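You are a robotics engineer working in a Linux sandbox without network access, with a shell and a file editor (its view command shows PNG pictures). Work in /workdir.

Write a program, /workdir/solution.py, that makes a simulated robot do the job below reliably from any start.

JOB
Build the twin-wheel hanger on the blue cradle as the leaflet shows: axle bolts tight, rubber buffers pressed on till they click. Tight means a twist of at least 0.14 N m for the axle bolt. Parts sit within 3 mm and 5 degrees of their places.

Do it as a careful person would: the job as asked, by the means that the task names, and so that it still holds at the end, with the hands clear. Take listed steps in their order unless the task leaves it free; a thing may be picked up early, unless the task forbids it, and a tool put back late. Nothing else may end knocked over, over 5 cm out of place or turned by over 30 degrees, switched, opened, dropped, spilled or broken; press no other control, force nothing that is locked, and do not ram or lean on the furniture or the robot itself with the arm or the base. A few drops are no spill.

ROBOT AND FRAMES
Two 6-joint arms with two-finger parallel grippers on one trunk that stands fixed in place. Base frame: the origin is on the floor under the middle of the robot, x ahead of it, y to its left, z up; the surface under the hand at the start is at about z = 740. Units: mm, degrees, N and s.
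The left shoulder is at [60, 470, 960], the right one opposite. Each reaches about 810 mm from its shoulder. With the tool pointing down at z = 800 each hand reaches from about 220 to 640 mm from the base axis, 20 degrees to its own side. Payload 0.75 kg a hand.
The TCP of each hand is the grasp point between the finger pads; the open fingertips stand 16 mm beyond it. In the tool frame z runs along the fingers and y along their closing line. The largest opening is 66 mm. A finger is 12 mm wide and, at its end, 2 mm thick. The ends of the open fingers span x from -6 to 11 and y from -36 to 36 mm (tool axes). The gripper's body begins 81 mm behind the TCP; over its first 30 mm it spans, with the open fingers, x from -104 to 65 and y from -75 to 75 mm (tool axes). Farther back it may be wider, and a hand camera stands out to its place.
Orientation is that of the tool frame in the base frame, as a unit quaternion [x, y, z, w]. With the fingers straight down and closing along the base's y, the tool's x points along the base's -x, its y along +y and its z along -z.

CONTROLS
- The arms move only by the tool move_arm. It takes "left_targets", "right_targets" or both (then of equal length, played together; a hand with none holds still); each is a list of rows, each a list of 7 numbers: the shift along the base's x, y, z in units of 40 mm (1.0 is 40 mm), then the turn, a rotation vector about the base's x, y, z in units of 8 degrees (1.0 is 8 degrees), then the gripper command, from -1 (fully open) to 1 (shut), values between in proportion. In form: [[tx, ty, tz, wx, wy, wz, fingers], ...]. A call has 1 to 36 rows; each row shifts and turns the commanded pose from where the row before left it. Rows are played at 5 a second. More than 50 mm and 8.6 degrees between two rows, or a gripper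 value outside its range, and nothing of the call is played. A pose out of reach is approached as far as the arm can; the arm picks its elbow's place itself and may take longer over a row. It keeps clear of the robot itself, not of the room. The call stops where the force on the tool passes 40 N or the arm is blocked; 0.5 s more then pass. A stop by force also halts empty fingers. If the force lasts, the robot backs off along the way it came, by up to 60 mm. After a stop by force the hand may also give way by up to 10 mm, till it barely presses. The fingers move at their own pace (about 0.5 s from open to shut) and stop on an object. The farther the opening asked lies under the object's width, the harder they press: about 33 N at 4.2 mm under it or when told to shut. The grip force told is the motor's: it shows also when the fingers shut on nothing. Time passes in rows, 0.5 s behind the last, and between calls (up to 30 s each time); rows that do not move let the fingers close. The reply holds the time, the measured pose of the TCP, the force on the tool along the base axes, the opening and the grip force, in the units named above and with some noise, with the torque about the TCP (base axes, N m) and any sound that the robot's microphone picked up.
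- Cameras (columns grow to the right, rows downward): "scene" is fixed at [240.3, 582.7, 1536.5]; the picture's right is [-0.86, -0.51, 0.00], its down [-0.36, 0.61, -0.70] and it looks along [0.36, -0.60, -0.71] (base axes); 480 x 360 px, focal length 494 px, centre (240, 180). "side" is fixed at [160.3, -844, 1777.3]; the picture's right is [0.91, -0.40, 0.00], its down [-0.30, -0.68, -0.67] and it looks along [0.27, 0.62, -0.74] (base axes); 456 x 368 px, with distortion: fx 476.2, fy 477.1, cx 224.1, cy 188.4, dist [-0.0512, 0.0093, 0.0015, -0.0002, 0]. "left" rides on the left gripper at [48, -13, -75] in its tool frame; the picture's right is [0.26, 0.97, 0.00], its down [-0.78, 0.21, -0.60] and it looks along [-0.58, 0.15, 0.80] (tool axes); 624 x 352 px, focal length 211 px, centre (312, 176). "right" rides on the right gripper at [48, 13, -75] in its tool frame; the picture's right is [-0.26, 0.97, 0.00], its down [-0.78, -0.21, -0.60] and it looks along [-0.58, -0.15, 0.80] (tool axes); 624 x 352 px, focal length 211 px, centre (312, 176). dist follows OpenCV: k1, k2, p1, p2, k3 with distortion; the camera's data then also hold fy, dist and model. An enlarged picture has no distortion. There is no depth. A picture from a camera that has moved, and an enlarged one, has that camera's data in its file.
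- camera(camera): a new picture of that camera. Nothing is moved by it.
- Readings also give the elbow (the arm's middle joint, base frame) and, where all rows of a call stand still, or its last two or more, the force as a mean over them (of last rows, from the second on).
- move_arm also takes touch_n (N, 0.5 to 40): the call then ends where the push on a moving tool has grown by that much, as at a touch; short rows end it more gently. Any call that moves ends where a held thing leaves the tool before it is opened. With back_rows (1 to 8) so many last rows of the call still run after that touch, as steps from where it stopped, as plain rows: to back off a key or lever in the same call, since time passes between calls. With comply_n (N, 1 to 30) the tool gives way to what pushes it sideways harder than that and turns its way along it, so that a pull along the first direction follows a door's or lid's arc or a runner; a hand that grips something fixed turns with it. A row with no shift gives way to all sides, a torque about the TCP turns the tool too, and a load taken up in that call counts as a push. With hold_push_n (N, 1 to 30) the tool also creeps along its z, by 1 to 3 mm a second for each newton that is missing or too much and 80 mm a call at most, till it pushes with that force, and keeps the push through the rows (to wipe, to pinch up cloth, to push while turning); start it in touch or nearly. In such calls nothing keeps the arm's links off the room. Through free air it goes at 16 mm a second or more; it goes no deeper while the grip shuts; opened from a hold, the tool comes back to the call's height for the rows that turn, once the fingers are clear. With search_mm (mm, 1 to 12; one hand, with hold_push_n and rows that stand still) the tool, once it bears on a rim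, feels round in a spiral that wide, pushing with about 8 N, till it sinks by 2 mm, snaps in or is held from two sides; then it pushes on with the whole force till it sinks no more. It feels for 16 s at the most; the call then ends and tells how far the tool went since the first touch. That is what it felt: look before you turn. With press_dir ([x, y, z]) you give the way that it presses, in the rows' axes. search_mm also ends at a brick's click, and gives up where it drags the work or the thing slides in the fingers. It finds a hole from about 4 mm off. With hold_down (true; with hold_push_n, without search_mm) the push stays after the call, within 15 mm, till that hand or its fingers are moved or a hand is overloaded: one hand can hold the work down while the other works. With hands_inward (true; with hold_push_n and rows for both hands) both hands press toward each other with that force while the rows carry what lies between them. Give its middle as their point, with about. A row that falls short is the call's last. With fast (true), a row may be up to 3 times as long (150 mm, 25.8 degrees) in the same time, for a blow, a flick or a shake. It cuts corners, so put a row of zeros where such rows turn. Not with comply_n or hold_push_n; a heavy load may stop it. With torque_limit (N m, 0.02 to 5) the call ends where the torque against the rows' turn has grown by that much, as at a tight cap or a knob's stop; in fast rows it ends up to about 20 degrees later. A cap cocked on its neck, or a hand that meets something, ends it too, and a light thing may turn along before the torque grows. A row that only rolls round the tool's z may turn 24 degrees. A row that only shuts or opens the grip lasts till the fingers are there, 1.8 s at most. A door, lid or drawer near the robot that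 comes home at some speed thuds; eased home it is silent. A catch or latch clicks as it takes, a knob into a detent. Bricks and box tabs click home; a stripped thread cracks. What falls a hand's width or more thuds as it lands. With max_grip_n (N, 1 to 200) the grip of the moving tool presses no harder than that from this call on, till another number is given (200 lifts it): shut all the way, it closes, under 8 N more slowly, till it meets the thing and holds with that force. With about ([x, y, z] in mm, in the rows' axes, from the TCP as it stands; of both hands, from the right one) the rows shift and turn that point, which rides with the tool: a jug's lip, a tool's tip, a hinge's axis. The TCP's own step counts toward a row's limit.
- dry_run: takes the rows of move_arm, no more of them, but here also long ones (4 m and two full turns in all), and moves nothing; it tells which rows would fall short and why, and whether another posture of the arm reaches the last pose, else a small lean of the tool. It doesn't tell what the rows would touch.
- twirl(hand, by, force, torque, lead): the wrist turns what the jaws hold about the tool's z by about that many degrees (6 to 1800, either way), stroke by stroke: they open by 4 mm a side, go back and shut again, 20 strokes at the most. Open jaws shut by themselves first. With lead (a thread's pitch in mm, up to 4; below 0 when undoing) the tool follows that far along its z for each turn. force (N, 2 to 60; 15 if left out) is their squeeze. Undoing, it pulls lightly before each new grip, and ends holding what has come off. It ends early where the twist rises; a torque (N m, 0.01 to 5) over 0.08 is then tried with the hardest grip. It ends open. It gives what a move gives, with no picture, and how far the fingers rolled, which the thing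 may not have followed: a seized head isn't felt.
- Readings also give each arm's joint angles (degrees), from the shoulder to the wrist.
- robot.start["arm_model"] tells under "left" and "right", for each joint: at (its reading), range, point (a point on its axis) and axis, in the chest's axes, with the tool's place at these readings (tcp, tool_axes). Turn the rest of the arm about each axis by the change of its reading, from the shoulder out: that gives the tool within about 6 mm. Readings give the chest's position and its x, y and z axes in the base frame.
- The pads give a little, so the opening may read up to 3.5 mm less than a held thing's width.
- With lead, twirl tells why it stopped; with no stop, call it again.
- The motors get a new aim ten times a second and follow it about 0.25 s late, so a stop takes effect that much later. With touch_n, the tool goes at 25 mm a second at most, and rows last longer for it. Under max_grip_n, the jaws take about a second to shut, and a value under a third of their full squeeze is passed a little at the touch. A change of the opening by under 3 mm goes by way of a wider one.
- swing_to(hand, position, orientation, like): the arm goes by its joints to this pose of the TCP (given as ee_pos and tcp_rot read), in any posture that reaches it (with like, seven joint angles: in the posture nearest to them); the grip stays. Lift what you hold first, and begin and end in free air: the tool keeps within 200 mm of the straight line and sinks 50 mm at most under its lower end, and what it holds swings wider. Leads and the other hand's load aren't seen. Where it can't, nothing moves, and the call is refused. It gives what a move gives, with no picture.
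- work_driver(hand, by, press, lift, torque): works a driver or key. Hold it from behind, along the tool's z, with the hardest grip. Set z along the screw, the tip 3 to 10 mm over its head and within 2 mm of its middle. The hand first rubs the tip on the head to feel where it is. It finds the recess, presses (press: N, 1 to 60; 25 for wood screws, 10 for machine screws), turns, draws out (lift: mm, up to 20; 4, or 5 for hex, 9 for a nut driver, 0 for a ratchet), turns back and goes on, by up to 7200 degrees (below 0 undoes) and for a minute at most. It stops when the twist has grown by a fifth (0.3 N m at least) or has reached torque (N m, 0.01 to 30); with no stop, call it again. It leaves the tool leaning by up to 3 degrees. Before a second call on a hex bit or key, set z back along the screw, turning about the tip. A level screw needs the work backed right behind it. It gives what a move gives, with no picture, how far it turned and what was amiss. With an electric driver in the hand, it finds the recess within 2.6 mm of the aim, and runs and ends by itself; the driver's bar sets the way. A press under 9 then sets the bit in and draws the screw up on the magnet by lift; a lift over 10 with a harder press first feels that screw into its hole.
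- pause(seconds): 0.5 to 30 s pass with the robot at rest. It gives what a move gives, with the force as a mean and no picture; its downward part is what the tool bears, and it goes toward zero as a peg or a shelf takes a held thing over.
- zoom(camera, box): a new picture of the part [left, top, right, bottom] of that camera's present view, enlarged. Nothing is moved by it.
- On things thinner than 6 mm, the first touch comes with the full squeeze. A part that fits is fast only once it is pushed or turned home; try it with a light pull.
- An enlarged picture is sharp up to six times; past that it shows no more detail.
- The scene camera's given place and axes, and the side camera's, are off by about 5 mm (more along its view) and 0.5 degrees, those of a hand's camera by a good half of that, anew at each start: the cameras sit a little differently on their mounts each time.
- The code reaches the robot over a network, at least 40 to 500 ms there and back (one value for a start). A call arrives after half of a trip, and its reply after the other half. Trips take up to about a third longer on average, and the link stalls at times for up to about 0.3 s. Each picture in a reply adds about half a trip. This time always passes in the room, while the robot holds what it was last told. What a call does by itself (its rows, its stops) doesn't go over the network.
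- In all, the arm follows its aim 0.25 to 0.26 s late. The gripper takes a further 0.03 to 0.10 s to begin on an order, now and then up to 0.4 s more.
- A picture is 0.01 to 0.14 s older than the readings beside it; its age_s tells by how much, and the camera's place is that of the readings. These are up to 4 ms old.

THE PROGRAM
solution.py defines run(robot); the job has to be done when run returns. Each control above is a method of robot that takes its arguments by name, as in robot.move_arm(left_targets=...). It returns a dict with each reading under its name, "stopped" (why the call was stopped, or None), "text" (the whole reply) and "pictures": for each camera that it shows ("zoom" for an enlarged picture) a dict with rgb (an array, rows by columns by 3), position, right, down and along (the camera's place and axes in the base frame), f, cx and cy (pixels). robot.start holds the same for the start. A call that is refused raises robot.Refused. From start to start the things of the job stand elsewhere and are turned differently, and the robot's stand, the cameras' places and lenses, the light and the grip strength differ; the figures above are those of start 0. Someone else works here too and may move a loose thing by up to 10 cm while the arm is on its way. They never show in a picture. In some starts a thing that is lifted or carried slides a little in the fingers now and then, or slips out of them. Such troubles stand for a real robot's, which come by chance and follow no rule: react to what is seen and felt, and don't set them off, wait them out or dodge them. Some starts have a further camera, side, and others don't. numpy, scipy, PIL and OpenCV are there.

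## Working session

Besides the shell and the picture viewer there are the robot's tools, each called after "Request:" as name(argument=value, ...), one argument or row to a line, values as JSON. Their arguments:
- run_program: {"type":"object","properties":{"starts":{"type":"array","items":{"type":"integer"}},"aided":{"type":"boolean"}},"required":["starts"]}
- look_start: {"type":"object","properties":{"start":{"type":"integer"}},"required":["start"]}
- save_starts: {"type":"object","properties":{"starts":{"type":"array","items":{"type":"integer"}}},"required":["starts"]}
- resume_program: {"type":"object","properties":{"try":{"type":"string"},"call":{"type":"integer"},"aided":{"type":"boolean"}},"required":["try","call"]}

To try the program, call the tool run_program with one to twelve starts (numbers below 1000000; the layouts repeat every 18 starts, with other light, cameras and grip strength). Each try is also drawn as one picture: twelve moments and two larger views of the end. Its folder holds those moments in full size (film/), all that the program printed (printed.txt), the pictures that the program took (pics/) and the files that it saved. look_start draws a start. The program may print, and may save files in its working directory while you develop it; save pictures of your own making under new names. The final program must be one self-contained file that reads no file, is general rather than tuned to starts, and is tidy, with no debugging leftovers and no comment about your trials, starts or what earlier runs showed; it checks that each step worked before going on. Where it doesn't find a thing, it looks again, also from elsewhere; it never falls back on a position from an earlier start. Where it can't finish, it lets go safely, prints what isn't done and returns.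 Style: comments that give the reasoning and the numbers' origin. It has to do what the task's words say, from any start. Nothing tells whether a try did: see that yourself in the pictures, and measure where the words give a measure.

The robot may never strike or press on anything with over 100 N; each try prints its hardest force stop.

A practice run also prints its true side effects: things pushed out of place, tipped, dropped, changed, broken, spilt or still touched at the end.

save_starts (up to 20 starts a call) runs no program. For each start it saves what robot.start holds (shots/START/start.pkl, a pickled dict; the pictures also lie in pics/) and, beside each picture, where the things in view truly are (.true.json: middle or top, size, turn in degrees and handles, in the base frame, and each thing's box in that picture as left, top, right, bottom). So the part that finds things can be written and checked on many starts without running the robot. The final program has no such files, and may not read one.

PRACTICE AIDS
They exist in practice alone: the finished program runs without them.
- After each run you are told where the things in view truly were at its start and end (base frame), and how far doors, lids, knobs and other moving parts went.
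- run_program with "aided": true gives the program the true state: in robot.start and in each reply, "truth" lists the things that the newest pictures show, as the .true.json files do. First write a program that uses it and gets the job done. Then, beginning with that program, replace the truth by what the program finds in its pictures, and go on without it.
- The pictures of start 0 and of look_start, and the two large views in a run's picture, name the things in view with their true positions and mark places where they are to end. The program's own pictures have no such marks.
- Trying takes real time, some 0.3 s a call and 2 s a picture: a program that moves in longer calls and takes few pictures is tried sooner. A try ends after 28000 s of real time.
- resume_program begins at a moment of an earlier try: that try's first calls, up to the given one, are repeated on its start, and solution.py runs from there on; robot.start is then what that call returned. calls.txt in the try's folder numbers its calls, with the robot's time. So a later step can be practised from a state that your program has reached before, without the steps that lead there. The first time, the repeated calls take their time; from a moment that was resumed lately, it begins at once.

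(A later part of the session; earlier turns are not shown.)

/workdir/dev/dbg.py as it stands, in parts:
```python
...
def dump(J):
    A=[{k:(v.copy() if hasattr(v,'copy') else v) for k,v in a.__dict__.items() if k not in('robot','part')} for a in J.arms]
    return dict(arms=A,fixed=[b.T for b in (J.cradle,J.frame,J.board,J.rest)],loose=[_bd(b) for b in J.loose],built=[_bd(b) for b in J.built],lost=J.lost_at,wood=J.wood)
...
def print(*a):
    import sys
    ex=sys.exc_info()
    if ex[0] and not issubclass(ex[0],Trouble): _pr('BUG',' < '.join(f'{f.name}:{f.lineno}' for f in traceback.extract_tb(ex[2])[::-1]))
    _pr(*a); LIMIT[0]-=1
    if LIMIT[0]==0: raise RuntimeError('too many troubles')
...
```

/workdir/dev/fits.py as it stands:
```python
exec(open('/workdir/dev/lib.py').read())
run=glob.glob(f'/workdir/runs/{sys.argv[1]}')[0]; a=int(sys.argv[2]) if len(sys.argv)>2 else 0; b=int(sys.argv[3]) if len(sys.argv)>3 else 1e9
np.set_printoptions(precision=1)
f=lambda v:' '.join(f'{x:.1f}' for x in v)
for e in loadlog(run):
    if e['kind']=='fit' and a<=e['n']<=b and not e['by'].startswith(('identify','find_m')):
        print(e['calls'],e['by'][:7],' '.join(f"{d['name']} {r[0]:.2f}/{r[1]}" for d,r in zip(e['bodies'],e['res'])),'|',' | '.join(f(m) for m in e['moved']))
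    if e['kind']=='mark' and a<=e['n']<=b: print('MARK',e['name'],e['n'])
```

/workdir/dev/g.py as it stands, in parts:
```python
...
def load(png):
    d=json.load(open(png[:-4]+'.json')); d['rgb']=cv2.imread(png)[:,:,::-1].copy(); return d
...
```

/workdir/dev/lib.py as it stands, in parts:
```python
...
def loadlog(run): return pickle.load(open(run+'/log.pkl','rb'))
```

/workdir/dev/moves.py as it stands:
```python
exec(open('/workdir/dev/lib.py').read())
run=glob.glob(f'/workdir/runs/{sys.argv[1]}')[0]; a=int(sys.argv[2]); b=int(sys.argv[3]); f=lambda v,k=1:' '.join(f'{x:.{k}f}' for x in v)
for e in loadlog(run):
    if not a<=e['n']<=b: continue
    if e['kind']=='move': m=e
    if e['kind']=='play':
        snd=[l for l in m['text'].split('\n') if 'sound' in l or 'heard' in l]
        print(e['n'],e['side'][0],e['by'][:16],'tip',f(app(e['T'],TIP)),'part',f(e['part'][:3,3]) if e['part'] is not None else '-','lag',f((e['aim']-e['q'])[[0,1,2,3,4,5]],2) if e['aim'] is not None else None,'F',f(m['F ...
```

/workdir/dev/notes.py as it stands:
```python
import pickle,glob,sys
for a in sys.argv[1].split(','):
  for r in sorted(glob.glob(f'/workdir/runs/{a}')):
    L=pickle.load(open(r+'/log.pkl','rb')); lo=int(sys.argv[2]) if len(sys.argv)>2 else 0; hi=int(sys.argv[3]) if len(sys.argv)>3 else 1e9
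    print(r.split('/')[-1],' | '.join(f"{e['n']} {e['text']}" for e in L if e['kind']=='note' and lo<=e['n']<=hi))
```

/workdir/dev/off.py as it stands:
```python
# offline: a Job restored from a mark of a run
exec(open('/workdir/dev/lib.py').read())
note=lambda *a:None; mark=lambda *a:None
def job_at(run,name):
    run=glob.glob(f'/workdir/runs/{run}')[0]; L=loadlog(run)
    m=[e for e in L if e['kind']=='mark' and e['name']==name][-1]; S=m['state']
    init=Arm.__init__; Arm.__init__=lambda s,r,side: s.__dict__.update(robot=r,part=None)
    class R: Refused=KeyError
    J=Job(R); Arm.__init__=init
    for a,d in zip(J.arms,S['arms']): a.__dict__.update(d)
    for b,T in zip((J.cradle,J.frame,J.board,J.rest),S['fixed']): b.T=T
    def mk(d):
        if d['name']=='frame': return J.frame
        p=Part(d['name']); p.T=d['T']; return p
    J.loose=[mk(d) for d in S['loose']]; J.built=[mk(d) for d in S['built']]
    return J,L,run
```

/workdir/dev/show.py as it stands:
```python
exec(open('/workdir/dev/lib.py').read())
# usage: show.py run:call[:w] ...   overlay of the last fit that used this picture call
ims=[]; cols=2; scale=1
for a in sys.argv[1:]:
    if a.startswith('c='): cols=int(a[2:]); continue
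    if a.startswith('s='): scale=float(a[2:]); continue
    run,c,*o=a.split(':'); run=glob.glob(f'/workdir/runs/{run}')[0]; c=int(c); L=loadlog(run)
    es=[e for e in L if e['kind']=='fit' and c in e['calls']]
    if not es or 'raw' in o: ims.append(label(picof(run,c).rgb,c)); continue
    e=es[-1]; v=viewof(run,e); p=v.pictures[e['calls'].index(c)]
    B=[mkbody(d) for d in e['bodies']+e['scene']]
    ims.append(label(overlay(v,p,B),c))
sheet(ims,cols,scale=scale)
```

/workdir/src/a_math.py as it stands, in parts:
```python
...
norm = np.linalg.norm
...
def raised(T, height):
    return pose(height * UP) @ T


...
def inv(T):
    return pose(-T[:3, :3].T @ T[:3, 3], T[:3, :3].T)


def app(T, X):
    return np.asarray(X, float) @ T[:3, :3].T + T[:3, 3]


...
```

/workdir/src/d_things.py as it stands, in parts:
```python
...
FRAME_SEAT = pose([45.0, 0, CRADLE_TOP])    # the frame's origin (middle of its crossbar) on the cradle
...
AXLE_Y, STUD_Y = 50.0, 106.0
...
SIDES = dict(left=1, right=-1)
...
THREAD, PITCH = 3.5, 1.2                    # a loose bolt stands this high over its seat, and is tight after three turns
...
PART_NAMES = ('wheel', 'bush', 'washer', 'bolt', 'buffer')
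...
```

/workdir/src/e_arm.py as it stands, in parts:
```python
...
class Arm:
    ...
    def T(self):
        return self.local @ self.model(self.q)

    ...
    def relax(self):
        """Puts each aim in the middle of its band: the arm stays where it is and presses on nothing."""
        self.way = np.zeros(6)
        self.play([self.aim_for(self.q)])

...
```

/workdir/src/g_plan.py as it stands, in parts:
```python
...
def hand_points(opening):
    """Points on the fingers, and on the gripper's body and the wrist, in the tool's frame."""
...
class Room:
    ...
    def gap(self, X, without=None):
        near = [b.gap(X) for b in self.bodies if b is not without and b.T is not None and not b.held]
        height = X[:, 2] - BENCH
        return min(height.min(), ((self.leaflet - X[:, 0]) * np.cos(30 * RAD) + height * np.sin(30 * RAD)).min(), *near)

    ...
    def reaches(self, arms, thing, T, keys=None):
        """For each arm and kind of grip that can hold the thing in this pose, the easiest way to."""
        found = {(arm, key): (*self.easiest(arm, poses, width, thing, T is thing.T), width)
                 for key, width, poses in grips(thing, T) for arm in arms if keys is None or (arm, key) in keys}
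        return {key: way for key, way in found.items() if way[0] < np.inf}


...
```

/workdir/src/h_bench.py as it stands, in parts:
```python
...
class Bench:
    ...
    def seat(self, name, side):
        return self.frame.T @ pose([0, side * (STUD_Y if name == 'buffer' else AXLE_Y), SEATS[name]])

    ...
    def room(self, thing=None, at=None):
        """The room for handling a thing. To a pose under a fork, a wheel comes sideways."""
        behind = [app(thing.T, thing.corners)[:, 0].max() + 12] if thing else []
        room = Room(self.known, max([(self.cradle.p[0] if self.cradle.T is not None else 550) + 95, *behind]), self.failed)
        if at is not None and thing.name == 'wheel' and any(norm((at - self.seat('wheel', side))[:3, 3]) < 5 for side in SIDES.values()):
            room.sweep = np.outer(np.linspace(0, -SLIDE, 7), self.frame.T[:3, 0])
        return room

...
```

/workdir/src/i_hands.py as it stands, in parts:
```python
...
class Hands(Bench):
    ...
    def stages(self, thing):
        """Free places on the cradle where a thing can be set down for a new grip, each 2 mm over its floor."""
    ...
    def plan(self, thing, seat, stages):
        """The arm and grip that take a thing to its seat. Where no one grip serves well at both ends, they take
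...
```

```bash
cd /workdir && for r in runs/040* runs/038*; do echo -n "$(basename $r): "; python3 dev/notes.py $(basename $r) | tr '|' '\n' | grep -E "yaw|buffer (True|False)|askew|buffer [lr] " | sed 's/^ *//; s/!! press on the right buffer: the frame stands//' | tr '\n' '|' | cut -c1-420; echo; done
```

```text
040_start306: 849 buffer r (-10, 'top') 7.7 stage |875 buffer l (-35, 'top') 3.2  |917 buffer True 6 [-4.7  1.3 -1.7] |923 yaw 1.4131622292677413 |923 buffer r (-25, 'top') 1.8  |962 buffer True 4 [-1.3 -0.3  0.2] |970 yaw -1.1238513021220216 |970  askew on its pins |975 buffer r (-30, 'top') 2.0  |988 buffer True 4 [ 0.4 -0.2 -0.3] |999 yaw 0.2244551798356111 |

040_start307: 775 buffer r (-30, 'top') 7.0 stage |798 buffer l (-20, 'top') 1.0  |838 buffer True 6 [ 0.4 -0.4 -0.3] |849 yaw -0.032936156448267334 |849 buffer r (-20, 'top') 0.8  |890 buffer True 6 [ 0.6  0.6 -0.5] |895 yaw -0.06944075701469392 |

040_start309: 697 buffer r (-40, 'top') 6.8  |732 buffer True 6 [-1.5  0.4 -1.1] |743 yaw 0.7478835012083828 |743 buffer r (-10, 'top') 0.3  |780 buffer True 6 [-1.5 -1.4 -1. ] |788 yaw -0.48599391487229626 |

040_start310: 846 buffer r (-20, 'top') 5.5 stage |870 buffer l (-10, 'top') 0.3  |910 buffer True 6 [-2.7  1.6 -1.6] |917 yaw 1.089227326697303 |917 buffer r (-10, 'top') 0.3  |957 buffer True 6 [-1.3 -1.5 -1.5] |964 yaw -0.7968466112807034 |964  askew on its pins |969 buffer r (-10, 'top') 0.3  |983 buffer True 4 [-0.4 -1.3  0. ] |989 yaw -0.7111155487887731 |989  askew on its pins |994 buffer r (-10, 'top') 0.3  |1005 buffer Tr

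040_start311: 807 buffer r (-15, 'top') 5.5 stage |833 buffer l (-20, 'top') 1.0  |874 buffer True 6 [-1.2  0.5 -1.5] |881 yaw -0.08611352004841051 |881 buffer r (-25, 'top') 1.4  |930 buffer True 6 [2.9 2.7 0.1] |935 yaw 1.154353054729128 |935  askew on its pins |940 buffer r (-25, 'top') 1.8  |953 buffer True 4 [ 0.8 -0.4 -0.3] |964 yaw -0.48115703208378585 |

040_start314: 810 buffer r (-30, 'top') 6.8 stage |836 buffer l (-15, 'top') 0.8  |885 buffer True 12 [-0.4 -0.5 -3.9] |896 yaw 0.024959210552186466 |896 buffer r (-20, 'top') 0.9  |931 buffer True 6 [-1.2 -0.9 -1.6] |936 yaw -0.29054320250002136 |

040_start315: 777 buffer r (-20, 'top') 5.3 stage |801 buffer l (-10, 'top') 0.3  |841 buffer True 6 [-1.6  1.1 -0.7] |848 yaw 0.505868501767211 |848 buffer r (-10, 'top') 0.3  |888 buffer True 6 [-2.2 -1.4 -1.4] |896 yaw -0.94038736927899 |896  askew on its pins |901 buffer r (-10, 'top') 0.3  |917 buffer True 4 [-0.2 -0.6 -0.2] |924 yaw 0.10454710597905179 |

040_start317: 742 buffer r (-20, 'top') 6.4 stage |765 buffer l (-25, 'top') 1.5  |811 buffer True 6 [-0.8 -0.6 -1. ] |822 yaw 0.10630609524675004 |822 buffer r (-10, 'top') 0.4  |838 buffer r (-10, 'top') 0.3  |883 buffer True 6 [-0.4  0.2 -0.6] |888 yaw -0.4625979234056038 |

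040_start320: 903 buffer l (-50, 'top') 11.6  |954 buffer False 20 [9.6 0.5 6.5] |968 buffer l (-50, 'top') 11.5  |986 buffer l (-50, 'top') 13.0  |1002 buffer l (40, 'top') 11.5  |1018 buffer l (40, 'top') 12.9  |1033 buffer l (40, 'top') 13.9  |1050 buffer l (-40, 'top') 15.0  |1065 buffer l (80, 'top') 15.0 stage |1083 buffer l (-90, 'top') 15.6 stage |1102 buffer l (40, 'top') 15.4  |1119 buffer l (90, 'top') 16.1 stage |1150 

040_start321: 841 buffer l (-40, 'top') 5.3  |880 buffer True 6 [1.1 0.5 0.2] |888 yaw -0.25901050838181844 |888 buffer r (-35, 'top') 3.1  |926 buffer True 6 [-2.5 -1.5 -2.6] |931 yaw -0.940470086845005 |931  askew on its pins |936 buffer r (-35, 'top') 3.3  |952 buffer True 4 [ 0.6 -0.6 -0.2] |959 yaw 0.0879562446865955 |

040_start322: 732 buffer r (-35, 'top') 6.4  |776 buffer True 6 [-1.4  0.2 -1.3] |787 yaw 0.09421548076619653 |787 buffer r (-10, 'top') 0.3  |834 buffer True 6 [-1.7 -0.5 -2.4] |839 yaw -0.0330494474881601 |

040_start323: 859 buffer l (-30, 'top') 2.8  |900 buffer True 6 [-1.4  1.  -1.2] |907 yaw 0.2681646535696571 |907 buffer r (-15, 'top') 0.6  |946 buffer True 6 [-1.8 -1.1 -1.1] |952 yaw -0.9003571344949985 |952  askew on its pins |957 buffer r (-15, 'top') 0.7  |970 buffer True 4 [ 0.5 -0.3 -0.2] |976 yaw -0.22613292756605627 |

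038_start288: 713 buffer r (-10, 'top') 7.7 stage |737 buffer l (-35, 'top') 3.2  |779 buffer True 12 [-3.1  2.2 -1.6] |785 yaw 1.2806231664490233 |785 buffer r (-25, 'top') 1.8  |824 buffer True 6 [ 0.6  0.8 -0.2] |835 yaw -0.40908272701918924 |

038_start290: 732 buffer l (-25, 'top') 1.7  |773 buffer True 6 [-1.2 -0.9 -1.2] |778 yaw -0.19071543458389387 |778 buffer r (-30, 'top') 2.4  |818 buffer True 9 [ 1.   0.2 -0.4] |823 yaw -0.04347937552344818 |

038_start292: 931 buffer r (-20, 'top') 5.5 stage |954 buffer l (-10, 'top') 0.3  |968 buffer l (-10, 'top') 0.3  |1007 buffer True 6 [-0.5  1.3 -1.6] |1015 yaw 0.41458721952981 |1015 buffer r (-10, 'top') 0.3  |1057 buffer True 6 [-0.4 -0.3 -1.7] |1063 yaw 0.14026441501159867 |

038_start294: 821 buffer r (-10, 'top') 7.5 stage |843 buffer l (-35, 'top') 3.1  |891 buffer True 4 [-1.1 -0.2 -0.7] |898 yaw 0.15186650479160987 |898 buffer r (-25, 'top') 1.6  |946 buffer True 20 [ 4.9  3.8 -2.4] |951 yaw 1.874949174714224 |951  askew on its pins |956 buffer r (-30, 'top') 2.0  |968 buffer True 4 [ 0.3 -0.1 -0.5] |975 yaw 0.2573615119335061 |

038_start295: 743 buffer l (-30, 'top') 2.6  |784 buffer True 4 [-0.1 -0.4 -1.1] |792 yaw -0.8950348198561924 |792 buffer r (-25, 'top') 1.5  |835 buffer True 4 [-0.1  0.5 -0.5] |841 yaw -0.20322378893071832 |

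038_start296: 778 buffer r (-30, 'top') 6.9 stage |805 buffer l (-15, 'top') 0.9  |847 buffer True 6 [-1.9  2.2 -1.7] |854 yaw 0.36176419426085543 |854 buffer r (-20, 'top') 0.9  |893 buffer True 6 [-0.7 -0.4 -1.6] |900 yaw 0.15382708595495698 |

038_start298: 861 buffer r (-20, 'top') 7.0 stage |885 buffer l (-30, 'top') 2.0  |924 buffer True 6 [-2.8  1.1 -1.8] |931 yaw 0.6393852340834042 |931 buffer r (-35, 'top') 2.7  |968 buffer True 6 [-0.4 -1.  -1.6] |975 yaw -0.07284405978115152 |

038_start300: 904 buffer l (-40, 'top') 4.1  |945 buffer True 6 [ 0.8  0.6 -0.2] |953 yaw 0.26166730490290446 |953 buffer r (-35, 'top') 2.7  |993 buffer True 4 [ 0.8  0.8 -0.6] |1000 yaw 0.12979060873473977 |

038_start301: 869 buffer r (-30, 'top') 6.8 stage |894 buffer l (-20, 'top') 1.0  |936 buffer True 6 [-2.9  1.4 -1.4] |943 yaw 0.6458274507454663 |943 buffer r (-20, 'top') 0.8  |984 buffer True 6 [-0.4 -1.  -1.6] |991 yaw -0.16265095448470784 |

038_start302: 1007 buffer l (-25, 'top') 1.9  |1044 buffer True 6 [-1.8  1.3 -1.3] |1051 yaw 0.8837540209721195 |1051 buffer l (-35, 'top') 3.7  |1092 buffer True 6 [-2.2  0.6 -0.3] |1103 yaw -0.20750760321625045 |

038_start303: 790 buffer l (-40, 'top') 5.4  |832 buffer True 6 [-2.3  2.2 -1.1] |839 yaw 0.7430364942584847 |839 buffer r (-35, 'top') 3.1  |876 buffer True 4 [-0.6 -1.9 -1.5] |883 yaw -0.2240609997104634 |

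038_start304: 701 buffer r (-35, 'top') 6.4  |739 buffer True 6 [-1.5  0.  -2. ] |750 yaw 0.07789698250816292 |750 buffer r (-10, 'top') 0.3  |788 buffer True 6 [-2.3 -0.4 -2.2] |793 yaw -0.544315550015334 |
```

```bash
cd /workdir && python3 dev/moves.py '040*320' 903 962 | cut -c1-170; awk '$1>=915 && $1<=1140 && $4=="zoom"{printf $1" "}' runs/040_start320/calls.txt; python3 - <<'E'
import pickle
L=pickle.load(open('/workdir/runs/040_start320/log.pkl','rb'))
print([(e['n'],e['w']) for e in L if e['kind']=='play' and e['by']=='set_fingers<pick' and e['n']>900])
E
```

```text
904 l follow<travel tip 436.4 -49.2 798.4 part - lag -0.63 -0.20 -1.48 0.31 -0.22 -1.07 F -0 1 1 Mz 0.0 w 66.0 
907 l follow<descend tip 443.1 -46.1 773.5 part - lag -0.23 -0.42 -1.48 2.06 -0.45 -2.82 F -1 1 1 Mz -0.02 w 32.0 
908 l nudge<settle tip 442.4 -44.0 768.5 part - lag -0.12 -0.36 -1.44 0.45 -0.03 -1.46 F -1 1 1 Mz 0.03 w 32.0 
909 l nudge<settle tip 442.5 -44.0 768.4 part - lag -0.15 -0.42 -1.34 0.14 -0.15 -1.13 F -1 2 1 Mz 0.0 w 32.0 
910 l nudge<settle tip 443.0 -43.6 768.4 part - lag -0.20 -0.43 -1.34 0.08 -0.09 -1.13 F -1 1 1 Mz 0.04 w 32.0 
911 l nudge<lower tip 441.8 -42.9 766.9 part - lag -0.34 -0.28 -1.58 0.30 -0.47 -1.40 F -1 2 1 Mz 0.01 w 32.0 
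912 l nudge<lower tip 441.9 -42.9 764.9 part - lag -0.35 -0.22 -1.63 -0.60 -0.49 -0.34 F -2 2 2 Mz -0.01 w 32.0 
913 l nudge<lower tip 443.1 -43.8 764.3 part - lag -0.40 -0.35 -1.39 -1.08 -0.55 -0.13 F -2 2 1 Mz -0.02 w 32.0 
914 l nudge<lower tip 443.4 -43.8 764.1 part - lag -0.36 -0.28 -1.37 -1.28 -0.27 0.15 F -3 2 2 Mz -0.05 w 32.0 
915 l set_fingers<pick tip 442.8 -44.8 764.5 part - lag -0.35 -0.34 -1.35 -0.35 -0.50 -0.70 F -1 1 2 Mz 0.02 w 16.7 
916 l follow<rise tip 443.3 -44.8 789.0 part 445.7 -51.7 794.1 lag -0.26 -2.12 -0.60 -0.26 -0.37 -0.89 F 2 -2 -2 Mz 0.03 w 16.7 
917 l follow<travel tip 530.5 251.0 814.0 part 529.7 254.9 806.1 lag -0.49 -0.79 -0.09 0.03 -0.38 -1.04 F -0 1 1 Mz -0.04 w 16.7 
920 l follow<bring tip 527.1 250.1 791.0 part 526.8 253.8 782.1 lag -1.05 -0.74 -0.39 0.64 -0.37 -1.41 F -1 0 1 Mz 0.01 w 16.7 
921 r follow<travel tip 399.7 59.2 849.0 part - lag 0.38 -0.26 -1.26 -0.09 -0.41 0.00 F -3 -4 -0 Mz 0.03 w 65.6 
926 l nudge<take_aim tip 525.2 249.6 786.7 part 524.8 253.5 778.4 lag -0.95 -0.90 -0.45 0.12 -0.42 -1.36 F -0 0 1 Mz -0.02 w 16.7 
927 l nudge<take_aim tip 528.2 250.2 786.3 part 527.8 254.1 778.0 lag -0.94 -0.88 -0.38 0.20 -0.14 -1.36 F -1 0 0 Mz -0.04 w 16.7 
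928 l nudge<settle tip 527.6 250.2 785.0 part 527.3 254.1 776.7 lag -1.00 -0.85 -0.34 0.19 -0.21 -1.39 F -2 -1 1 Mz 0.05 w 16.7 
929 l nudge<lower tip 525.6 250.0 783.1 part 525.2 253.9 774.8 lag -1.01 -0.87 -0.44 -0.12 -0.39 -1.19 F -2 0 1 Mz 0.04 w 16.7 
930 l nudge<lower tip 529.0 249.3 783.3 part 528.6 253.2 775.0 lag -0.90 -0.88 -0.24 0.07 -0.08 -1.02 F 1 -1 0 Mz 0.01 w 16.7 
931 l nudge<lower tip 528.6 249.4 782.8 part 528.2 253.3 774.5 lag -0.91 -0.91 -0.04 0.10 -0.11 -1.04 F 0 0 0 Mz 0.05 w 16.7 
932 l nudge<lower tip 528.3 249.2 782.6 part 527.9 253.1 774.3 lag -0.89 -0.90 0.12 0.18 -0.17 -1.05 F 0 0 0 Mz 0.02 w 16.7 
933 l nudge<lower tip 526.4 249.3 781.2 part 526.1 253.2 772.9 lag -0.86 -0.87 -0.02 0.21 -0.20 -1.24 F -0 -0 1 Mz -0.07 w 16.7 
934 l nudge<lower tip 525.9 249.3 780.7 part 525.5 253.2 772.4 lag -0.89 -0.78 -0.12 -0.06 -0.30 -1.00 F 1 -0 0 Mz -0.04 w 16.7 
935 l nudge<lower tip 525.6 249.4 779.8 part 525.2 253.3 771.5 lag -0.91 -0.87 -0.03 -0.36 -0.76 -0.70 F -1 0 3 Mz -0.03 w 16.7 
936 l nudge<lower tip 527.2 249.2 779.8 part 526.9 253.1 771.5 lag -0.88 -0.75 -0.41 0.51 -0.48 -1.56 F 0 1 3 Mz -0.01 w 16.7 
937 l nudge<lower tip 527.5 249.2 779.8 part 527.2 253.0 771.5 lag -0.88 -0.66 -0.47 0.81 -0.53 -1.47 F -2 1 3 Mz -0.02 w 16.7 
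938 l nudge<lower tip 527.5 249.1 779.9 part 527.2 252.9 771.6 lag -0.90 -0.56 -0.37 0.62 -0.36 -1.07 F 1 1 3 Mz 0.04 w 16.7 
939 l nudge<lower tip 527.3 249.1 779.7 part 527.0 253.0 771.4 lag -0.88 -0.53 -0.21 0.39 -0.78 -0.98 F -2 1 5 Mz -0.04 w 16.7 
940 l nudge<lower tip 527.5 249.2 779.6 part 527.2 253.1 771.3 lag -0.86 -0.47 -0.13 0.31 -0.88 -0.86 F -4 1 8 Mz -0.01 w 16.7 
941 l nudge<lower tip 528.1 249.1 779.7 part 527.8 253.0 771.4 lag -0.88 -0.39 0.03 0.16 -0.65 -1.02 F -2 0 5 Mz -0.03 w 16.7 
942 l nudge<lower tip 528.5 249.1 779.6 part 528.3 252.9 771.3 lag -0.90 -0.41 0.17 0.46 -0.91 -1.38 F -1 1 6 Mz -0.02 w 16.7 
943 l nudge<lower tip 528.9 248.9 779.6 part 528.5 252.8 771.2 lag -0.88 -0.27 0.15 0.76 -0.36 -1.58 F 2 1 8 Mz -0.01 w 16.7 
944 l nudge<lower tip 528.4 249.0 779.5 part 528.1 252.9 771.2 lag -0.91 -0.17 0.30 0.87 -0.31 -0.84 F 2 -0 9 Mz 0.1 w 16.7 
945 l nudge<lower tip 527.8 249.1 779.7 part 527.5 252.9 771.3 lag -0.99 -0.23 0.47 0.99 -0.88 -0.94 F -1 1 9 Mz 0.06 w 16.7 
946 l nudge<lower tip 527.6 249.4 779.4 part 527.4 253.2 771.1 lag -0.97 -0.19 0.51 0.97 -0.90 -1.27 F 0 -0 11 Mz 0.0 w 16.7 
947 l nudge<lower tip 527.2 250.5 777.9 part 526.9 254.4 769.6 lag -1.02 -0.20 0.36 1.05 -0.69 -1.42 F -0 2 9 Mz 0.0 w 16.7 
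948 l set_fingers<plac tip 527.2 250.8 777.9 part 526.9 254.7 769.6 lag -1.03 -0.18 0.40 0.84 -0.68 -1.15 F -0 2 9 Mz 0.04 w 16.7 
949 l follow<place_buf tip 528.6 250.7 777.6 part 528.5 254.6 769.3 lag -1.05 0.07 -0.66 0.55 -0.77 -1.20 F -6 3 12 Mz -0.02 w 16.7 
950 l follow<place_buf tip 530.4 249.8 777.6 part 530.3 253.6 769.2 lag -0.98 0.22 -0.46 0.75 -0.91 -1.14 F -7 4 15 Mz -0.04 w 16.7 
951 l follow<place_buf tip 532.1 249.8 777.4 part 532.1 253.5 769.0 lag -1.11 0.50 -0.33 0.87 -1.18 -0.88 F -8 5 18 Mz -0.05 w 16.7 
952 l follow<place_buf tip 535.1 250.8 775.7 part 535.1 254.5 767.3 lag -1.12 0.68 -0.07 0.96 -0.99 -0.75 F -6 4 19 Mz -0.01 w 16.7 
953 l follow<place_buf tip 535.7 250.6 775.4 part 535.8 254.2 766.9 lag -1.11 1.20 0.02 1.10 -1.87 -1.04 F -10 5 23 Mz -0.06 w 16.7 
954 l follow<place_buf tip 536.4 250.6 775.0 part 536.5 254.2 766.5 lag -1.06 1.69 0.23 1.04 -1.97 -0.61 F -11 6 28 Mz -0.12 w 16.7 
955 l relax<place_buff tip 536.5 250.6 775.1 part 536.7 254.1 766.6 lag -0.74 -1.57 -0.53 0.30 -0.37 -1.22 F -1 2 1 Mz -0.03 w 16.7 
956 l set_fingers<let_ tip 537.0 251.0 774.4 part - lag -0.71 -1.56 -0.58 0.26 -0.05 -1.40 F -0 1 -1 Mz -0.04 w 28.6 
957 l follow<rise tip 539.1 251.3 810.8 part - lag -0.69 -2.19 -0.10 0.27 0.07 -1.37 F 2 0 -3 Mz 0.02 w 28.6 
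960 l follow<step_back tip 528.0 262.6 832.9 part - lag -0.31 -2.17 0.11 -0.04 -0.14 -1.23 F 2 1 -2 Mz 0.02 w 28.6 
919 923 925 959 962 963 973 989 1006 1021 1036 1054 1068 1087 1106 1122 1125 1129 [(915, 16.7), (981, 22.4), (997, 29.6), (1013, 22.4), (1028, 22.1), (1045, 22.1), (1060, 22.1), (1078, 22.1), (1097, 22.1), (1114, 22.4), (1136, 16.3), (1161, 16.7), (1230, 17.3)]
```

```bash
cd /workdir && cat src/g_plan.py
```

```text
# ----------------------------------------------------------------------------------------------
# Choosing an arm and a grip. With the tool upright an arm doesn't reach the axles, so the tool leans.
# ----------------------------------------------------------------------------------------------

FORK_GRIP, FORK_WIDTH = np.array([-6.0, AXLE_Y, FORK_TOP - 2]), 26.0
TIP = np.array([np.mean(TIP_X), 0, TIP_Z])
ROOM = 7.0          # each finger's room at the side of a thing that it goes down to
SHANKS = dict(bolt=(22, 8), bush=(10, 14))      # where else these can be held, and their width there
UNSURE = dict(pinch=2, flat=4)      # the cost of grips that have little hold
HOVER = 35.0        # the height over a grip or a seat from which the hand looks
BODY = np.array([[-104, -75, -111], [65, 75, -81]])     # the box round the gripper's body, in the tool's frame
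TRUNK = (190, 835)  # the front (x) and the top (z) of the robot's own body, as dry_run tells them


@lru_cache
def hand_points(opening):
    """Points on the fingers, and on the gripper's body and the wrist, in the tool's frame."""
    (z0, *tip), (z1, *root) = FINGER_WEDGE
    fingers = []
    for z in (16, 13, 10, 6, 2, -3, -9, -16, -24, -34, -46, -58):
        x0, x1, y0, y1 = np.add(tip, np.subtract(root, tip) * (z - z0) / (z1 - z0))
        fingers += [(x, s * (y + opening / 2), z) for x in np.linspace(x0, x1, 4) for y in (y0, y1) for s in (1, -1)]
    body = [*product(*map(np.linspace, *BODY, (8, 7, 2))), *product((-70, 70), (-45, 45), [-HAND])]
    return np.array(fingers), np.array(body)


def pad_point(lean, below):
    """The middle of the finger's level chord at the height below over its lowest corner, in the tool's frame."""
    lean = wrap(lean, 180)
    down = np.array([np.sin(lean * RAD), np.cos(lean * RAD)])
    (z0, a0, b0, *_), (z1, a1, b1, *_) = FINGER_WEDGE
    corners = np.array([(a1, z1), (a0, z0), (b0, z0), (b1, z1)])
    depth = corners @ down - (corners @ down).max() + below
    ends = [p + (q - p) * d / (d - e) for p, q, d, e in zip(corners, corners[1:], depth, depth[1:]) if (d > 0) != (e > 0)]
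    x, z = np.mean(ends, axis=0)
    return np.array([x, 0, z])


def grips(thing, T):
    """Ways to grip a thing that has this pose: a key, which is the same for grips that hold it alike, the
    width between the fingers, and tool poses, each with a cost for being askew."""
    tilt = angle(T[:3, 2], UP)
    lying = 45 < tilt < 135

    def placed(point, pad, turns, skews=(0,)):
        """A lying part swings round between the closing fingers, so they may come down on it askew."""
        turns = [(skew, rz(skew) @ T[:3, :3] @ R) for R in turns for skew in skews]
        return [((skew / 14) ** 2 + (R[2, 1] / 0.22) ** 2, pose(app(T, point) - R @ pad, R)) for skew, R in turns if R[2, 2] < -0.5]

    for lean in (lean for lean in range(-175, 180, 5) if abs(abs(lean) - tilt) < 60):       # against the thing's axis
        if not isinstance(thing, Part):
            for side, spin in product((1, -1), (0, 180)):
                yield (lean, (side, spin)), FORK_WIDTH, placed(FORK_GRIP * [1, side, 1], pad_point(lean, 7), [tool_axes(spin, lean)])
        elif not lying:
            turns = [tool_axes(azimuth, lean) for azimuth in range(0, 360, 6)]
            yield (lean, 'top'), thing.width, placed(thing.grip * UP, pad_point(lean, thing.below), turns)
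            if thing.name == 'washer':      # off its peg, the fingertips can't reach under it
                yield (lean, 'flat'), thing.width, placed(thing.grip * UP, pad_point(lean, 1.8), turns)
            if thing.name in SHANKS and tilt > 135:
                yield (lean, 'shank'), SHANKS[thing.name][1], placed(SHANKS[thing.name][0] * UP, TIP - [0, 0, 3], turns)
        else:
            turns = [tool_axes(heading(T[2, :2]) + side + roll, lean) for side in (0, 180) for roll in (0, 12, -12)]
            yield (lean, 'top'), thing.width, placed(thing.grip * UP, TIP - [0, 0, 6], turns, (0, 15, -15))
            if thing.name in SHANKS:
                yield (lean, 'shank'), SHANKS[thing.name][1], placed(SHANKS[thing.name][0] * UP, TIP - [0, 0, 3], turns, (0, 20, -20))
    if thing.name == 'bolt' and lying:      # the head is pinched like a coin, with the fingertips just clear of the shank
        for side in (90, -90):
            turns = [T[:3, :3].T @ tool_axes(heading(T[:3, 2]) + side, lean) for lean in range(-55, 60, 5)]
            yield (side, 'pinch'), 11.5, placed(thing.grip * UP, TIP + [0, 0, 4.5], turns, (0, 12, -12, 24, -24))


def tail_grip(lean):
    """The tool's pose on the frame for lifting it. The frame weighs 4.7 N and twists out of a weak grip anywhere
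    but next to its centre of weight: at the root of the tail, with the fingers' steeper edges bearing on the
    crossbar and ending 2 mm under it."""
    R = tool_axes(180, -lean)
    return pose([-22, 0, -2] - R @ [TIP_X[1], 0, TIP_Z], R)


def head_grip(bolt, lean, azimuth):
    """The tool pose for turning a bolt that stands. The fingertips end 3 mm over the head's underside: clear
    of the washer, and so deep that each pad covers both corners of a flat."""
    R = tool_axes(azimuth, lean)
    return pose(app(bolt.T, (bolt.grip + 1) * UP) - R @ pad_point(lean, 3.5), R)


def allowed(q):
    return (q > LOWEST).all() and (q < HIGHEST).all()


def trunk_gap(arm, X):
    return ((X - arm.shift)[:, [0, 2]] - TRUNK).max(1).min()


def strain(arm, T):
    """How awkward a tool pose is; infinite if it, or the one over it, is out of reach."""
    q = arm.joints(T)
    if not (allowed(q) and allowed(arm.joints(raised(T, 70)))):
        return np.inf
    if trunk_gap(arm, app(T, np.vstack(hand_points(FULLY_OPEN)))) < 22:
        return np.inf
    sight = angle(T[:3, :3] @ ([0, 0, 12] - arm.mount[:3, 3]), -UP)        # a flat view tells little about distance
    return ((max(66 - q[2], 0) / 13) ** 2 + (max(q[1] - 63, 0) / 4) ** 2 + (max(28 - q[4], 0) / 10) ** 2
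            + (q[3] / 70) ** 2 + 0.5 * (q[5] / 160) ** 8 + (angle(T[:3, 2], -UP) / 35) ** 2 + (sight / 50) ** 4)


class Room:
    """What the hand has to keep clear of: the bench, the known things and the leaflet.

    The leaflet stands behind the cradle and behind every part, and leans back by 30 degrees or more."""

    def __init__(self, bodies, leaflet, failed=()):
        self.bodies, self.leaflet, self.failed = bodies, leaflet, failed
        self.sweep = np.zeros((1, 3))       # the shifts through which the hand comes to its pose
        self.favourite = None               # the pose that the hand hovers over already

    def gap(self, X, without=None):
        near = [b.gap(X) for b in self.bodies if b is not without and b.T is not None and not b.held]
        height = X[:, 2] - BENCH
        return min(height.min(), ((self.leaflet - X[:, 0]) * np.cos(30 * RAD) + height * np.sin(30 * RAD)).min(), *near)

    def crowding(self, T, opening, thing):
        """A cost for a hand that comes close to other things, infinite if it meets them. A finger may seem
        only to graze a thin plate that blocks its way down. Where a grip has failed, something unknown may be in the way."""
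        points = [np.vstack(app(T, X) + self.sweep[:, None]) for X in hand_points(opening)]
        fingers, body = (self.gap(X, thing) for X in points)
        if fingers < -2.1 or body < 5:
            return np.inf
        blocked = fingers < 3 and self.gap(np.vstack([points[0] + height * UP for height in (4, 7, 10)]), thing) < -0.5
        unknown = sum(2 * np.exp(-(norm(pose_error(T, other, TIP)) / 25) ** 2) for other in self.failed)
        return (max(2.5 - fingers, 0) / 2) ** 2 + (max(20 - body, 0) / 10) ** 2 + 12 * blocked + unknown

    def easiest(self, arm, poses, width, thing, picking=False):
        """The best of some tool poses: its cost, the pose and the opening to go down with. Where one finger
        lacks room to pick a thing up, the other can still have more."""
        best, fits = (np.inf, None, None), [(ROOM, 0, 0), (3, 0, 1.5)] + [(5, 0, 0.5), (6, 3, 0.9), (6, -3, 0.9)] * (picking and width < 30)
        if self.favourite is not None:
            poses = [(askew + 0.6 * (abs(pose_error(T, self.favourite)) > 10).any(), T) for askew, T in poses]
        for cost, T in sorted(((strain(arm, T) + askew, T) for askew, T in poses), key=lambda pair: pair[0]):
            for room, aside, dearer in fits:
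                if cost + dearer < best[0]:
                    there, opening = T @ pose([0, aside, 0]), min(width + 2 * room, FULLY_OPEN)
                    best = min(best, (cost + dearer + self.crowding(there, opening, thing), there, opening), key=lambda option: option[0])
        return best

    def reaches(self, arms, thing, T, keys=None):
        """For each arm and kind of grip that can hold the thing in this pose, the easiest way to."""
        found = {(arm, key): (*self.easiest(arm, poses, width, thing, T is thing.T), width)
                 for key, width, poses in grips(thing, T) for arm in arms if keys is None or (arm, key) in keys}
        return {key: way for key, way in found.items() if way[0] < np.inf}


def best_carry(here, there):
    """The cheapest grip that serves at both ends: its cost, arm and key."""
    return min(((here[k][0] + there[k][0] + UNSURE.get(k[1][1], 0), *k) for k in here if k in there),
               key=lambda carry: carry[0], default=(np.inf, None, None))
```

```bash
cd /workdir && python3 dev/show.py '040*320:919' '040*320:923' '040*320:925' '040*320:959:raw' '040*320:973' '040*320:1021' c=3; python3 dev/fits.py '040*320' 915 926 | cut -c1-140
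```

```text
[918, 919] sight cradle 1.00/197 frame 0.86/229 | 0.1 -1.0 0.2 -0.1 0.1 -0.2 | -0.1 0.2 -0.0 -0.0 0.0 -0.1
[918, 919] measure buffer 0.51/76 | -0.7 -0.4 0.9 -0.0 2.1 0.0
[918, 919] measure buffer 0.47/74 | -0.7 -0.6 0.8 1.7 0.0 3.2
[922, 923] sight cradle 0.95/237 frame 0.85/488 | -2.0 -0.2 0.1 -0.2 -0.2 0.1 | 0.2 0.4 0.0 0.0 0.0 0.0
[924, 925] sight cradle 0.88/218 frame 0.84/172 | -0.2 -1.2 -0.6 -0.1 0.3 -0.4 | -0.1 -0.1 -0.0 -0.0 0.0 -0.1
[922, 923] measure buffer 0.41/138 | 0.5 0.0 -0.3 0.1 -1.3 0.1 | 0.0 -0.0 0.0 0.0 -0.0 -0.0
[924, 925] measure buffer 0.41/138 | 0.5 0.0 -0.3 0.1 -1.3 0.1 | 0.0 -0.0 0.0 0.0 -0.0 -0.0
[922, 923] measure buffer 0.48/136 | 1.7 -0.8 -3.2 1.4 2.1 2.5 | -0.1 0.0 -0.1 -0.0 0.0 0.1
[924, 925] measure buffer 0.48/136 | 1.7 -0.8 -3.2 1.4 2.1 2.5 | -0.1 0.0 -0.1 -0.0 0.0 0.1
[922, 923] measure buffer 0.47/116 | 1.1 0.0 -1.1 -1.6 -4.3 -1.1 | 0.1 -0.1 0.0 0.0 -0.0 -0.1
[924, 925] measure buffer 0.47/116 | 1.1 0.0 -1.1 -1.6 -4.3 -1.1 | 0.1 -0.1 0.0 0.0 -0.0 -0.1
[922, 923] measure buffer 0.42/139 | -0.3 0.3 2.2 0.1 8.2 0.0 | -0.1 0.1 -0.0 -0.0 0.0 0.1
[924, 925] measure buffer 0.42/139 | -0.3 0.3 2.2 0.1 8.2 0.0 | -0.1 0.1 -0.0 -0.0 0.0 0.1
[922, 923] measure buffer 0.45/118 | -1.4 -0.1 0.7 0.1 10.6 0.1 | 0.1 -0.0 0.0 0.0 -0.0 -0.1
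[924, 925] measure buffer 0.45/118 | -1.4 -0.1 0.7 0.1 10.6 0.1 | 0.1 -0.0 0.0 0.0 -0.0 -0.1
[922, 923] measure buffer 0.41/151 | -0.4 0.3 2.9 -0.9 2.1 -3.7 | -0.0 0.0 -0.0 -0.0 0.0 0.0
[924, 925] measure buffer 0.41/151 | -0.4 0.3 2.9 -0.9 2.1 -3.7 | -0.0 0.0 -0.0 -0.0 0.0 0.0
```

View /workdir/dev/m.png

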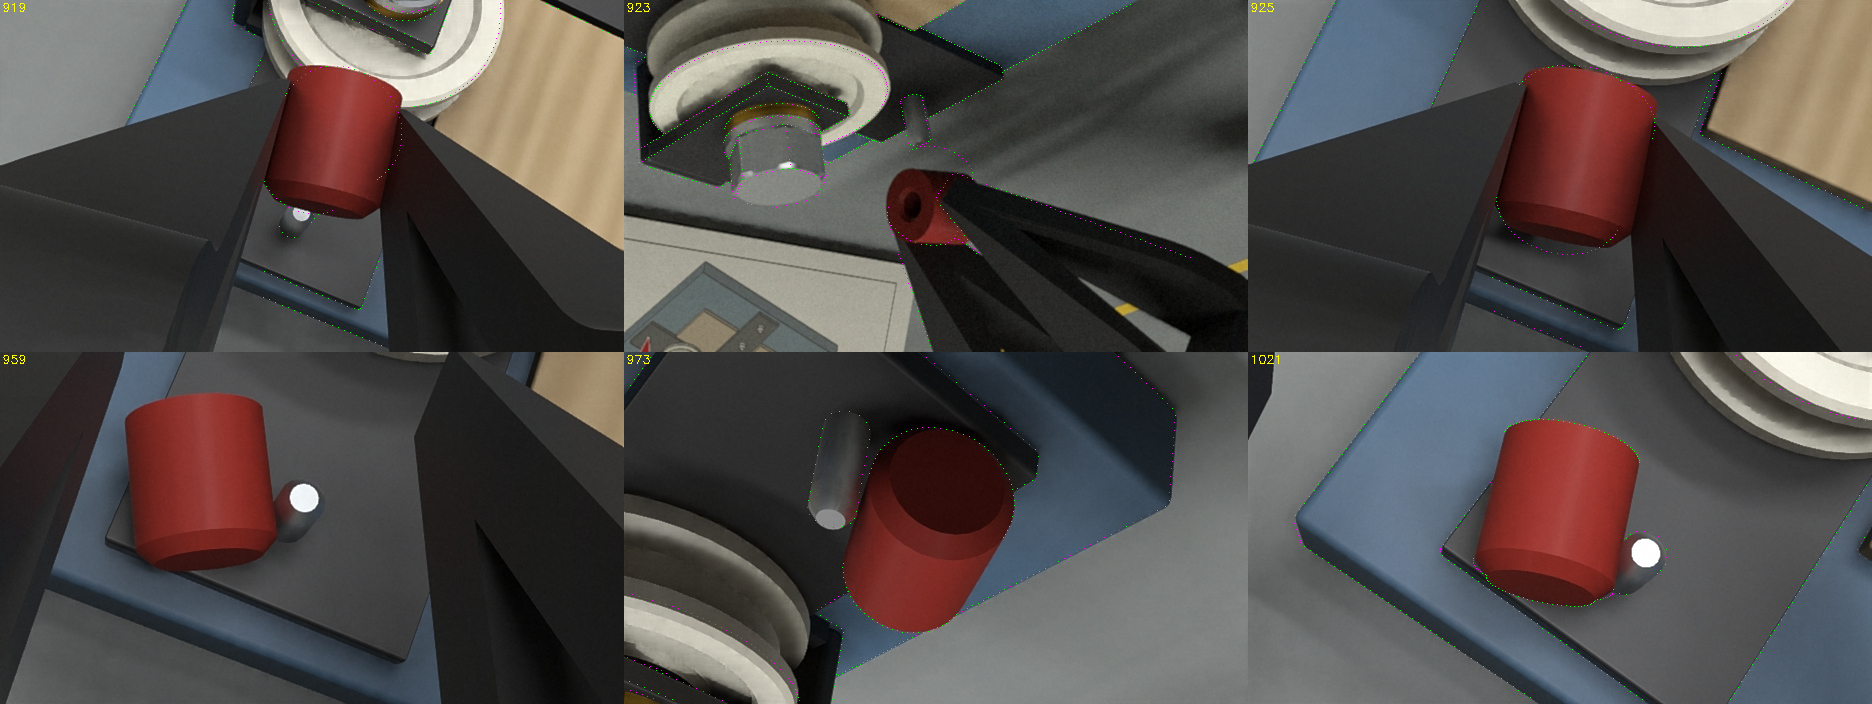

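```bash
cd /workdir && cat > dev/t54.py <<'E'
exec(open('/workdir/dev/lib.py').read())
S={}; Y=[]
for run in sorted(sum([glob.glob(f'/workdir/runs/{p}') for p in sys.argv[1:]],[])):
    try: L=loadlog(run)
    except Exception: continue
    best={}; last=None; cr=None; relax=None
    for e in L:
        if e['kind']=='fit' and e['by']=='measure_hold':
            k=(e['n'],e['bodies'][0]['name']); b=best.setdefault(k,[0,set()]); b[0]=max(b[0],e['res'][0][0]*(e['res'][0][1]>15)); b[1].add(tuple(e['calls']))
        if e['kind']=='mark': cr=e['state']['fixed'][0]
        if e['kind']=='play' and e['part'] is not None:
            last=e
            if e['by'].startswith('relax'): relax=e
        if e['kind']=='fit' and e['by']=='sight' and len(e['bodies'])>1: fr=e['bodies'][1]['T']
        if e['kind']=='note' and e['text'].startswith('yaw'):
            d=app(inv(cr@FRAME_SEAT),last['part'][:3,3]); side=np.sign(d[1]); m=app(inv(cr@FRAME_SEAT),app(fr,[0,side*STUD_Y,0]))
            r=app(inv(cr@FRAME_SEAT),relax['part'][:3,3])
            Y.append((d[0],d[1]-side*STUD_Y,m[0],m[1]-side*STUD_Y,r[0],float(e['text'].split()[1]),side))
    for (n,name),(s,c) in best.items(): S.setdefault((name,len(c)),[]).append((round(s,2),run.split('/')[-1][:3]+'/'+run.split('start')[-1],n))
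for k in sorted(S): print(k,len(S[k]),'median',np.median([s[0] for s in S[k]]),' '.join(f'{a}({b}:{c})' for a,b,c in sorted(S[k])[:9]))
Y=np.array(Y); print(len(Y)); print('believed dx vs measured dx: corr',np.corrcoef(Y[:,0],Y[:,2])[0,1],'fit',np.polyfit(Y[:,0],Y[:,2],1),'sd measured',Y[:,2].std(),'sd diff',(Y[:,0]-Y[:,2]).std(),'mean diff',(Y[:,0]-Y[:,2]).mean())
print('dy',np.corrcoef(Y[:,1],Y[:,3])[0,1],Y[:,1].std(),Y[:,3].std(),(Y[:,1]*Y[:,6]).mean())
print(Y[np.argsort(Y[:,0])][::4])
E
python3 dev/t54.py '03[6-8]*' '040*'
```

```text
('bolt', 1) 103 median 0.71 0.54(037/276:583) 0.55(036/258:515) 0.58(040/323:581) 0.6(036/254:405) 0.62(036/259:749) 0.65(036/255:576) 0.65(037/272:460) 0.65(037/272:604) 0.65(037/276:632)
('bolt', 2) 103 median 0.75 0.57(036/258:521) 0.62(036/266:686) 0.62(036/266:1137) 0.63(036/266:601) 0.63(036/266:832) 0.63(036/266:1046) 0.66(036/255:420) 0.68(036/266:911) 0.68(038/300:788)
('buffer', 1) 93 median 0.99 0.51(040/320:919) 0.9(040/314:910) 0.91(036/267:845) 0.91(040/320:1165) 0.92(037/272:765) 0.93(036/255:711) 0.93(037/272:810) 0.93(037/273:736) 0.93(038/300:967)
('buffer', 2) 93 median 0.97 0.48(040/320:925) 0.79(038/302:1074) 0.88(040/314:916) 0.88(040/321:865) 0.89(036/267:851) 0.9(036/253:793) 0.9(036/255:717) 0.9(037/277:818) 0.9(038/288:757)
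('bush', 1) 104 median 0.96 0.86(038/295:279) 0.88(037/277:273) 0.88(038/300:386) 0.89(036/255:290) 0.89(037/287:283) 0.89(040/323:391) 0.9(036/259:534) 0.9(036/260:274) 0.9(036/268:307)
('bush', 2) 105 median 0.93 0.84(036/255:296) 0.85(036/254:224) 0.85(040/323:287) 0.86(036/267:300) 0.86(040/310:371) 0.87(037/277:279) 0.87(037/287:289) 0.87(040/323:359) 0.88(036/259:540)
('frame', 1) 167 median 0.88 0.77(037/273:75) 0.77(040/307:56) 0.79(036/253:55) 0.79(037/272:83) 0.79(037/272:89) 0.79(037/280:77) 0.79(040/322:50) 0.8(040/309:60) 0.81(038/290:72)
('washer', 1) 193 median 0.87 0.61(040/322:386) 0.63(040/310:421) 0.66(040/322:383) 0.68(037/281:403) 0.68(037/287:415) 0.71(036/265:479) 0.71(037/281:377) 0.71(038/300:540) 0.71(040/307:475)
('wheel', 1) 293 median 0.92 0.84(037/279:288) 0.84(038/288:208) 0.84(038/292:391) 0.85(038/303:243) 0.85(040/322:211) 0.87(036/255:209) 0.87(037/272:190) 0.87(038/288:191) 0.87(038/298:181)
102
believed dx vs measured dx: corr 0.8806101461550873 fit [ 0.66 -0.1 ] sd measured 1.072338003073437 sd diff 0.7055365780232887 mean diff -0.26999597278713694
dy 0.886690990165626 1.2443817603547962 0.9673240883868314 0.5390503853294424
[[-4.05  2.77 -2.85  2.45 -1.54  1.64  1.  ]
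 [-3.09  1.07 -2.43  1.89 -0.35  1.26  1.  ]
 [-2.89  1.54 -2.46  1.8   0.71  1.09  1.  ]
 [-2.54 -0.9  -1.64 -1.07 -2.54 -0.54 -1.  ]
 [-2.42  1.58 -1.47  1.04  0.8   0.62  1.  ]
 [-2.36  0.91 -1.52  1.27  2.44  0.75  1.  ]
 [-2.2  -0.84 -1.39 -0.4  -2.2  -0.5  -1.  ]
 [-1.97  0.48 -1.28  0.95  0.79  0.65  1.  ]
 [-1.79 -0.86 -1.38 -0.4  -0.56 -0.49 -1.  ]
 [-1.68  2.82 -1.    1.38  1.32  0.54  1.  ]
 [-1.52 -0.29 -0.7  -0.17  1.66  0.15  1.  ]
 [-1.48  0.7  -1.26  0.95  2.36  0.67  1.  ]
 [-1.32  1.38 -1.24  0.91  1.56  0.41  1.  ]
 [-1.02 -0.67 -1.01 -0.44  0.52 -0.16 -1.  ]
 [-0.81 -0.5  -0.65 -0.07  0.59  0.03 -1.  ]
 [-0.71 -0.56 -0.8  -0.08  0.52 -0.07 -1.  ]
 [-0.61  0.27 -0.29  0.49 -0.41  0.15 -1.  ]
 [-0.54  0.23  0.41 -0.14  0.65 -0.09  1.  ]
 [-0.43 -0.59 -0.05 -0.08 -2.55  0.1  -1.  ]
 [-0.23 -0.78  0.97 -1.31  1.93 -0.9   1.  ]
 [-0.08  0.2   0.32  0.38  4.04 -0.03  1.  ]
 [ 0.08  0.25  0.21 -0.01  0.63  0.41 -1.  ]
 [ 0.17  0.37 -0.12  0.09  0.17  0.27 -1.  ]
 [ 0.47 -0.27 -0.74  0.29  3.2   0.34  1.  ]
 [ 1.01  0.48  0.62  0.71  2.24  0.5  -1.  ]
 [ 2.92  2.6   2.57  1.83  2.92  1.15 -1.  ]]
```

```bash
cd /workdir && cp -r src /tmp/src_bak_1515 && cat > dev/t55.py <<'E'
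exec(open('/workdir/dev/off.py').read())
J,L,run=job_at('040*320','tighten the right bolt')
b=min((p for p in J.loose if p.name=='buffer'),key=lambda p:-p.p[1])
for e in L:
    if e['kind']=='fit' and e['by']=='locate' and e['n'] in(973,989,1021,1068,1122,1129) and e['res'][0][0]>.8:
        b.T=e['bodies'][0]['T']; b.fallen=True
        for d in e['scene']:
            if d['name']=='frame': J.frame.T=d['T']
        t=time.time(); cost,arm,key,stage=J.plan(b,J.seat('buffer',1),J.stages(b))
        way=J.room(b).reaches([arm],b,b.T,[(arm,key)])[arm,key]
        print(e['n'],b.middle,b.T[:3,2],round(cost,1),arm.side,key,stage is not None,'closed gap',round(J.room(b).gap(app(raised(way[1],3),hand_points(way[3])[0]),b),1),way[1][:3,1],round(time.time()-t,1))
E
python3 dev/t55.py
cat > dev/t56.py <<'E'
# plans at all marks
exec(open('/workdir/dev/off.py').read())
out={}
for r in sys.argv[2:]:
    L=loadlog(glob.glob('/workdir/runs/'+r)[0]); M=[e['name'] for e in L if e['kind']=='mark']
    for a,b in zip(M,M[1:]):
        w=b.split()
        if w[-1] in PART_NAMES and w[0]!='tighten':
            J,_,_=job_at(r,a); side=SIDES[w[-2]]; ps=[p for p in J.loose if p.name==w[-1]]
            if not ps: continue
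            p=min(ps,key=lambda p:norm(p.p-J.seat(w[-1],side)[:3,3])); seat=J.seat(w[-1],side)
            if w[-1]=='bolt': seat=raised(seat,THREAD+14)
            if w[-1]=='bush': seat=raised(seat,3.5)
            c,arm,key,st=J.plan(p,seat,J.stages(p)); out[r,b]=(round(c,1),arm and arm.side,key,st is not None)
pickle.dump(out,open(sys.argv[1],'wb'))
E
time python3 dev/t56.py /tmp/p_old.pkl '040*306' '040*315' '040*320' '040*323' '040*311' '040*317'
```

```text
973 [542.97 253.33 768.93] [-0.44  0.9   0.  ] 11.3 left (-50, 'top') False closed gap -2.1 [ 0.9   0.44 -0.  ] 9.3
989 [542.8  251.62 768.55] [-0.38  0.93  0.01] 10.9 left (-50, 'top') False closed gap -2.3 [0.93 0.38 0.  ] 9.3
1021 [542.29 252.04 769.32] [-0.35  0.94  0.03] 9.8 left (-50, 'top') False closed gap -2.2 [ 0.94  0.35 -0.  ] 9.6
real	7m10.621s
user	7m4.664s
sys	0m0.173s
```

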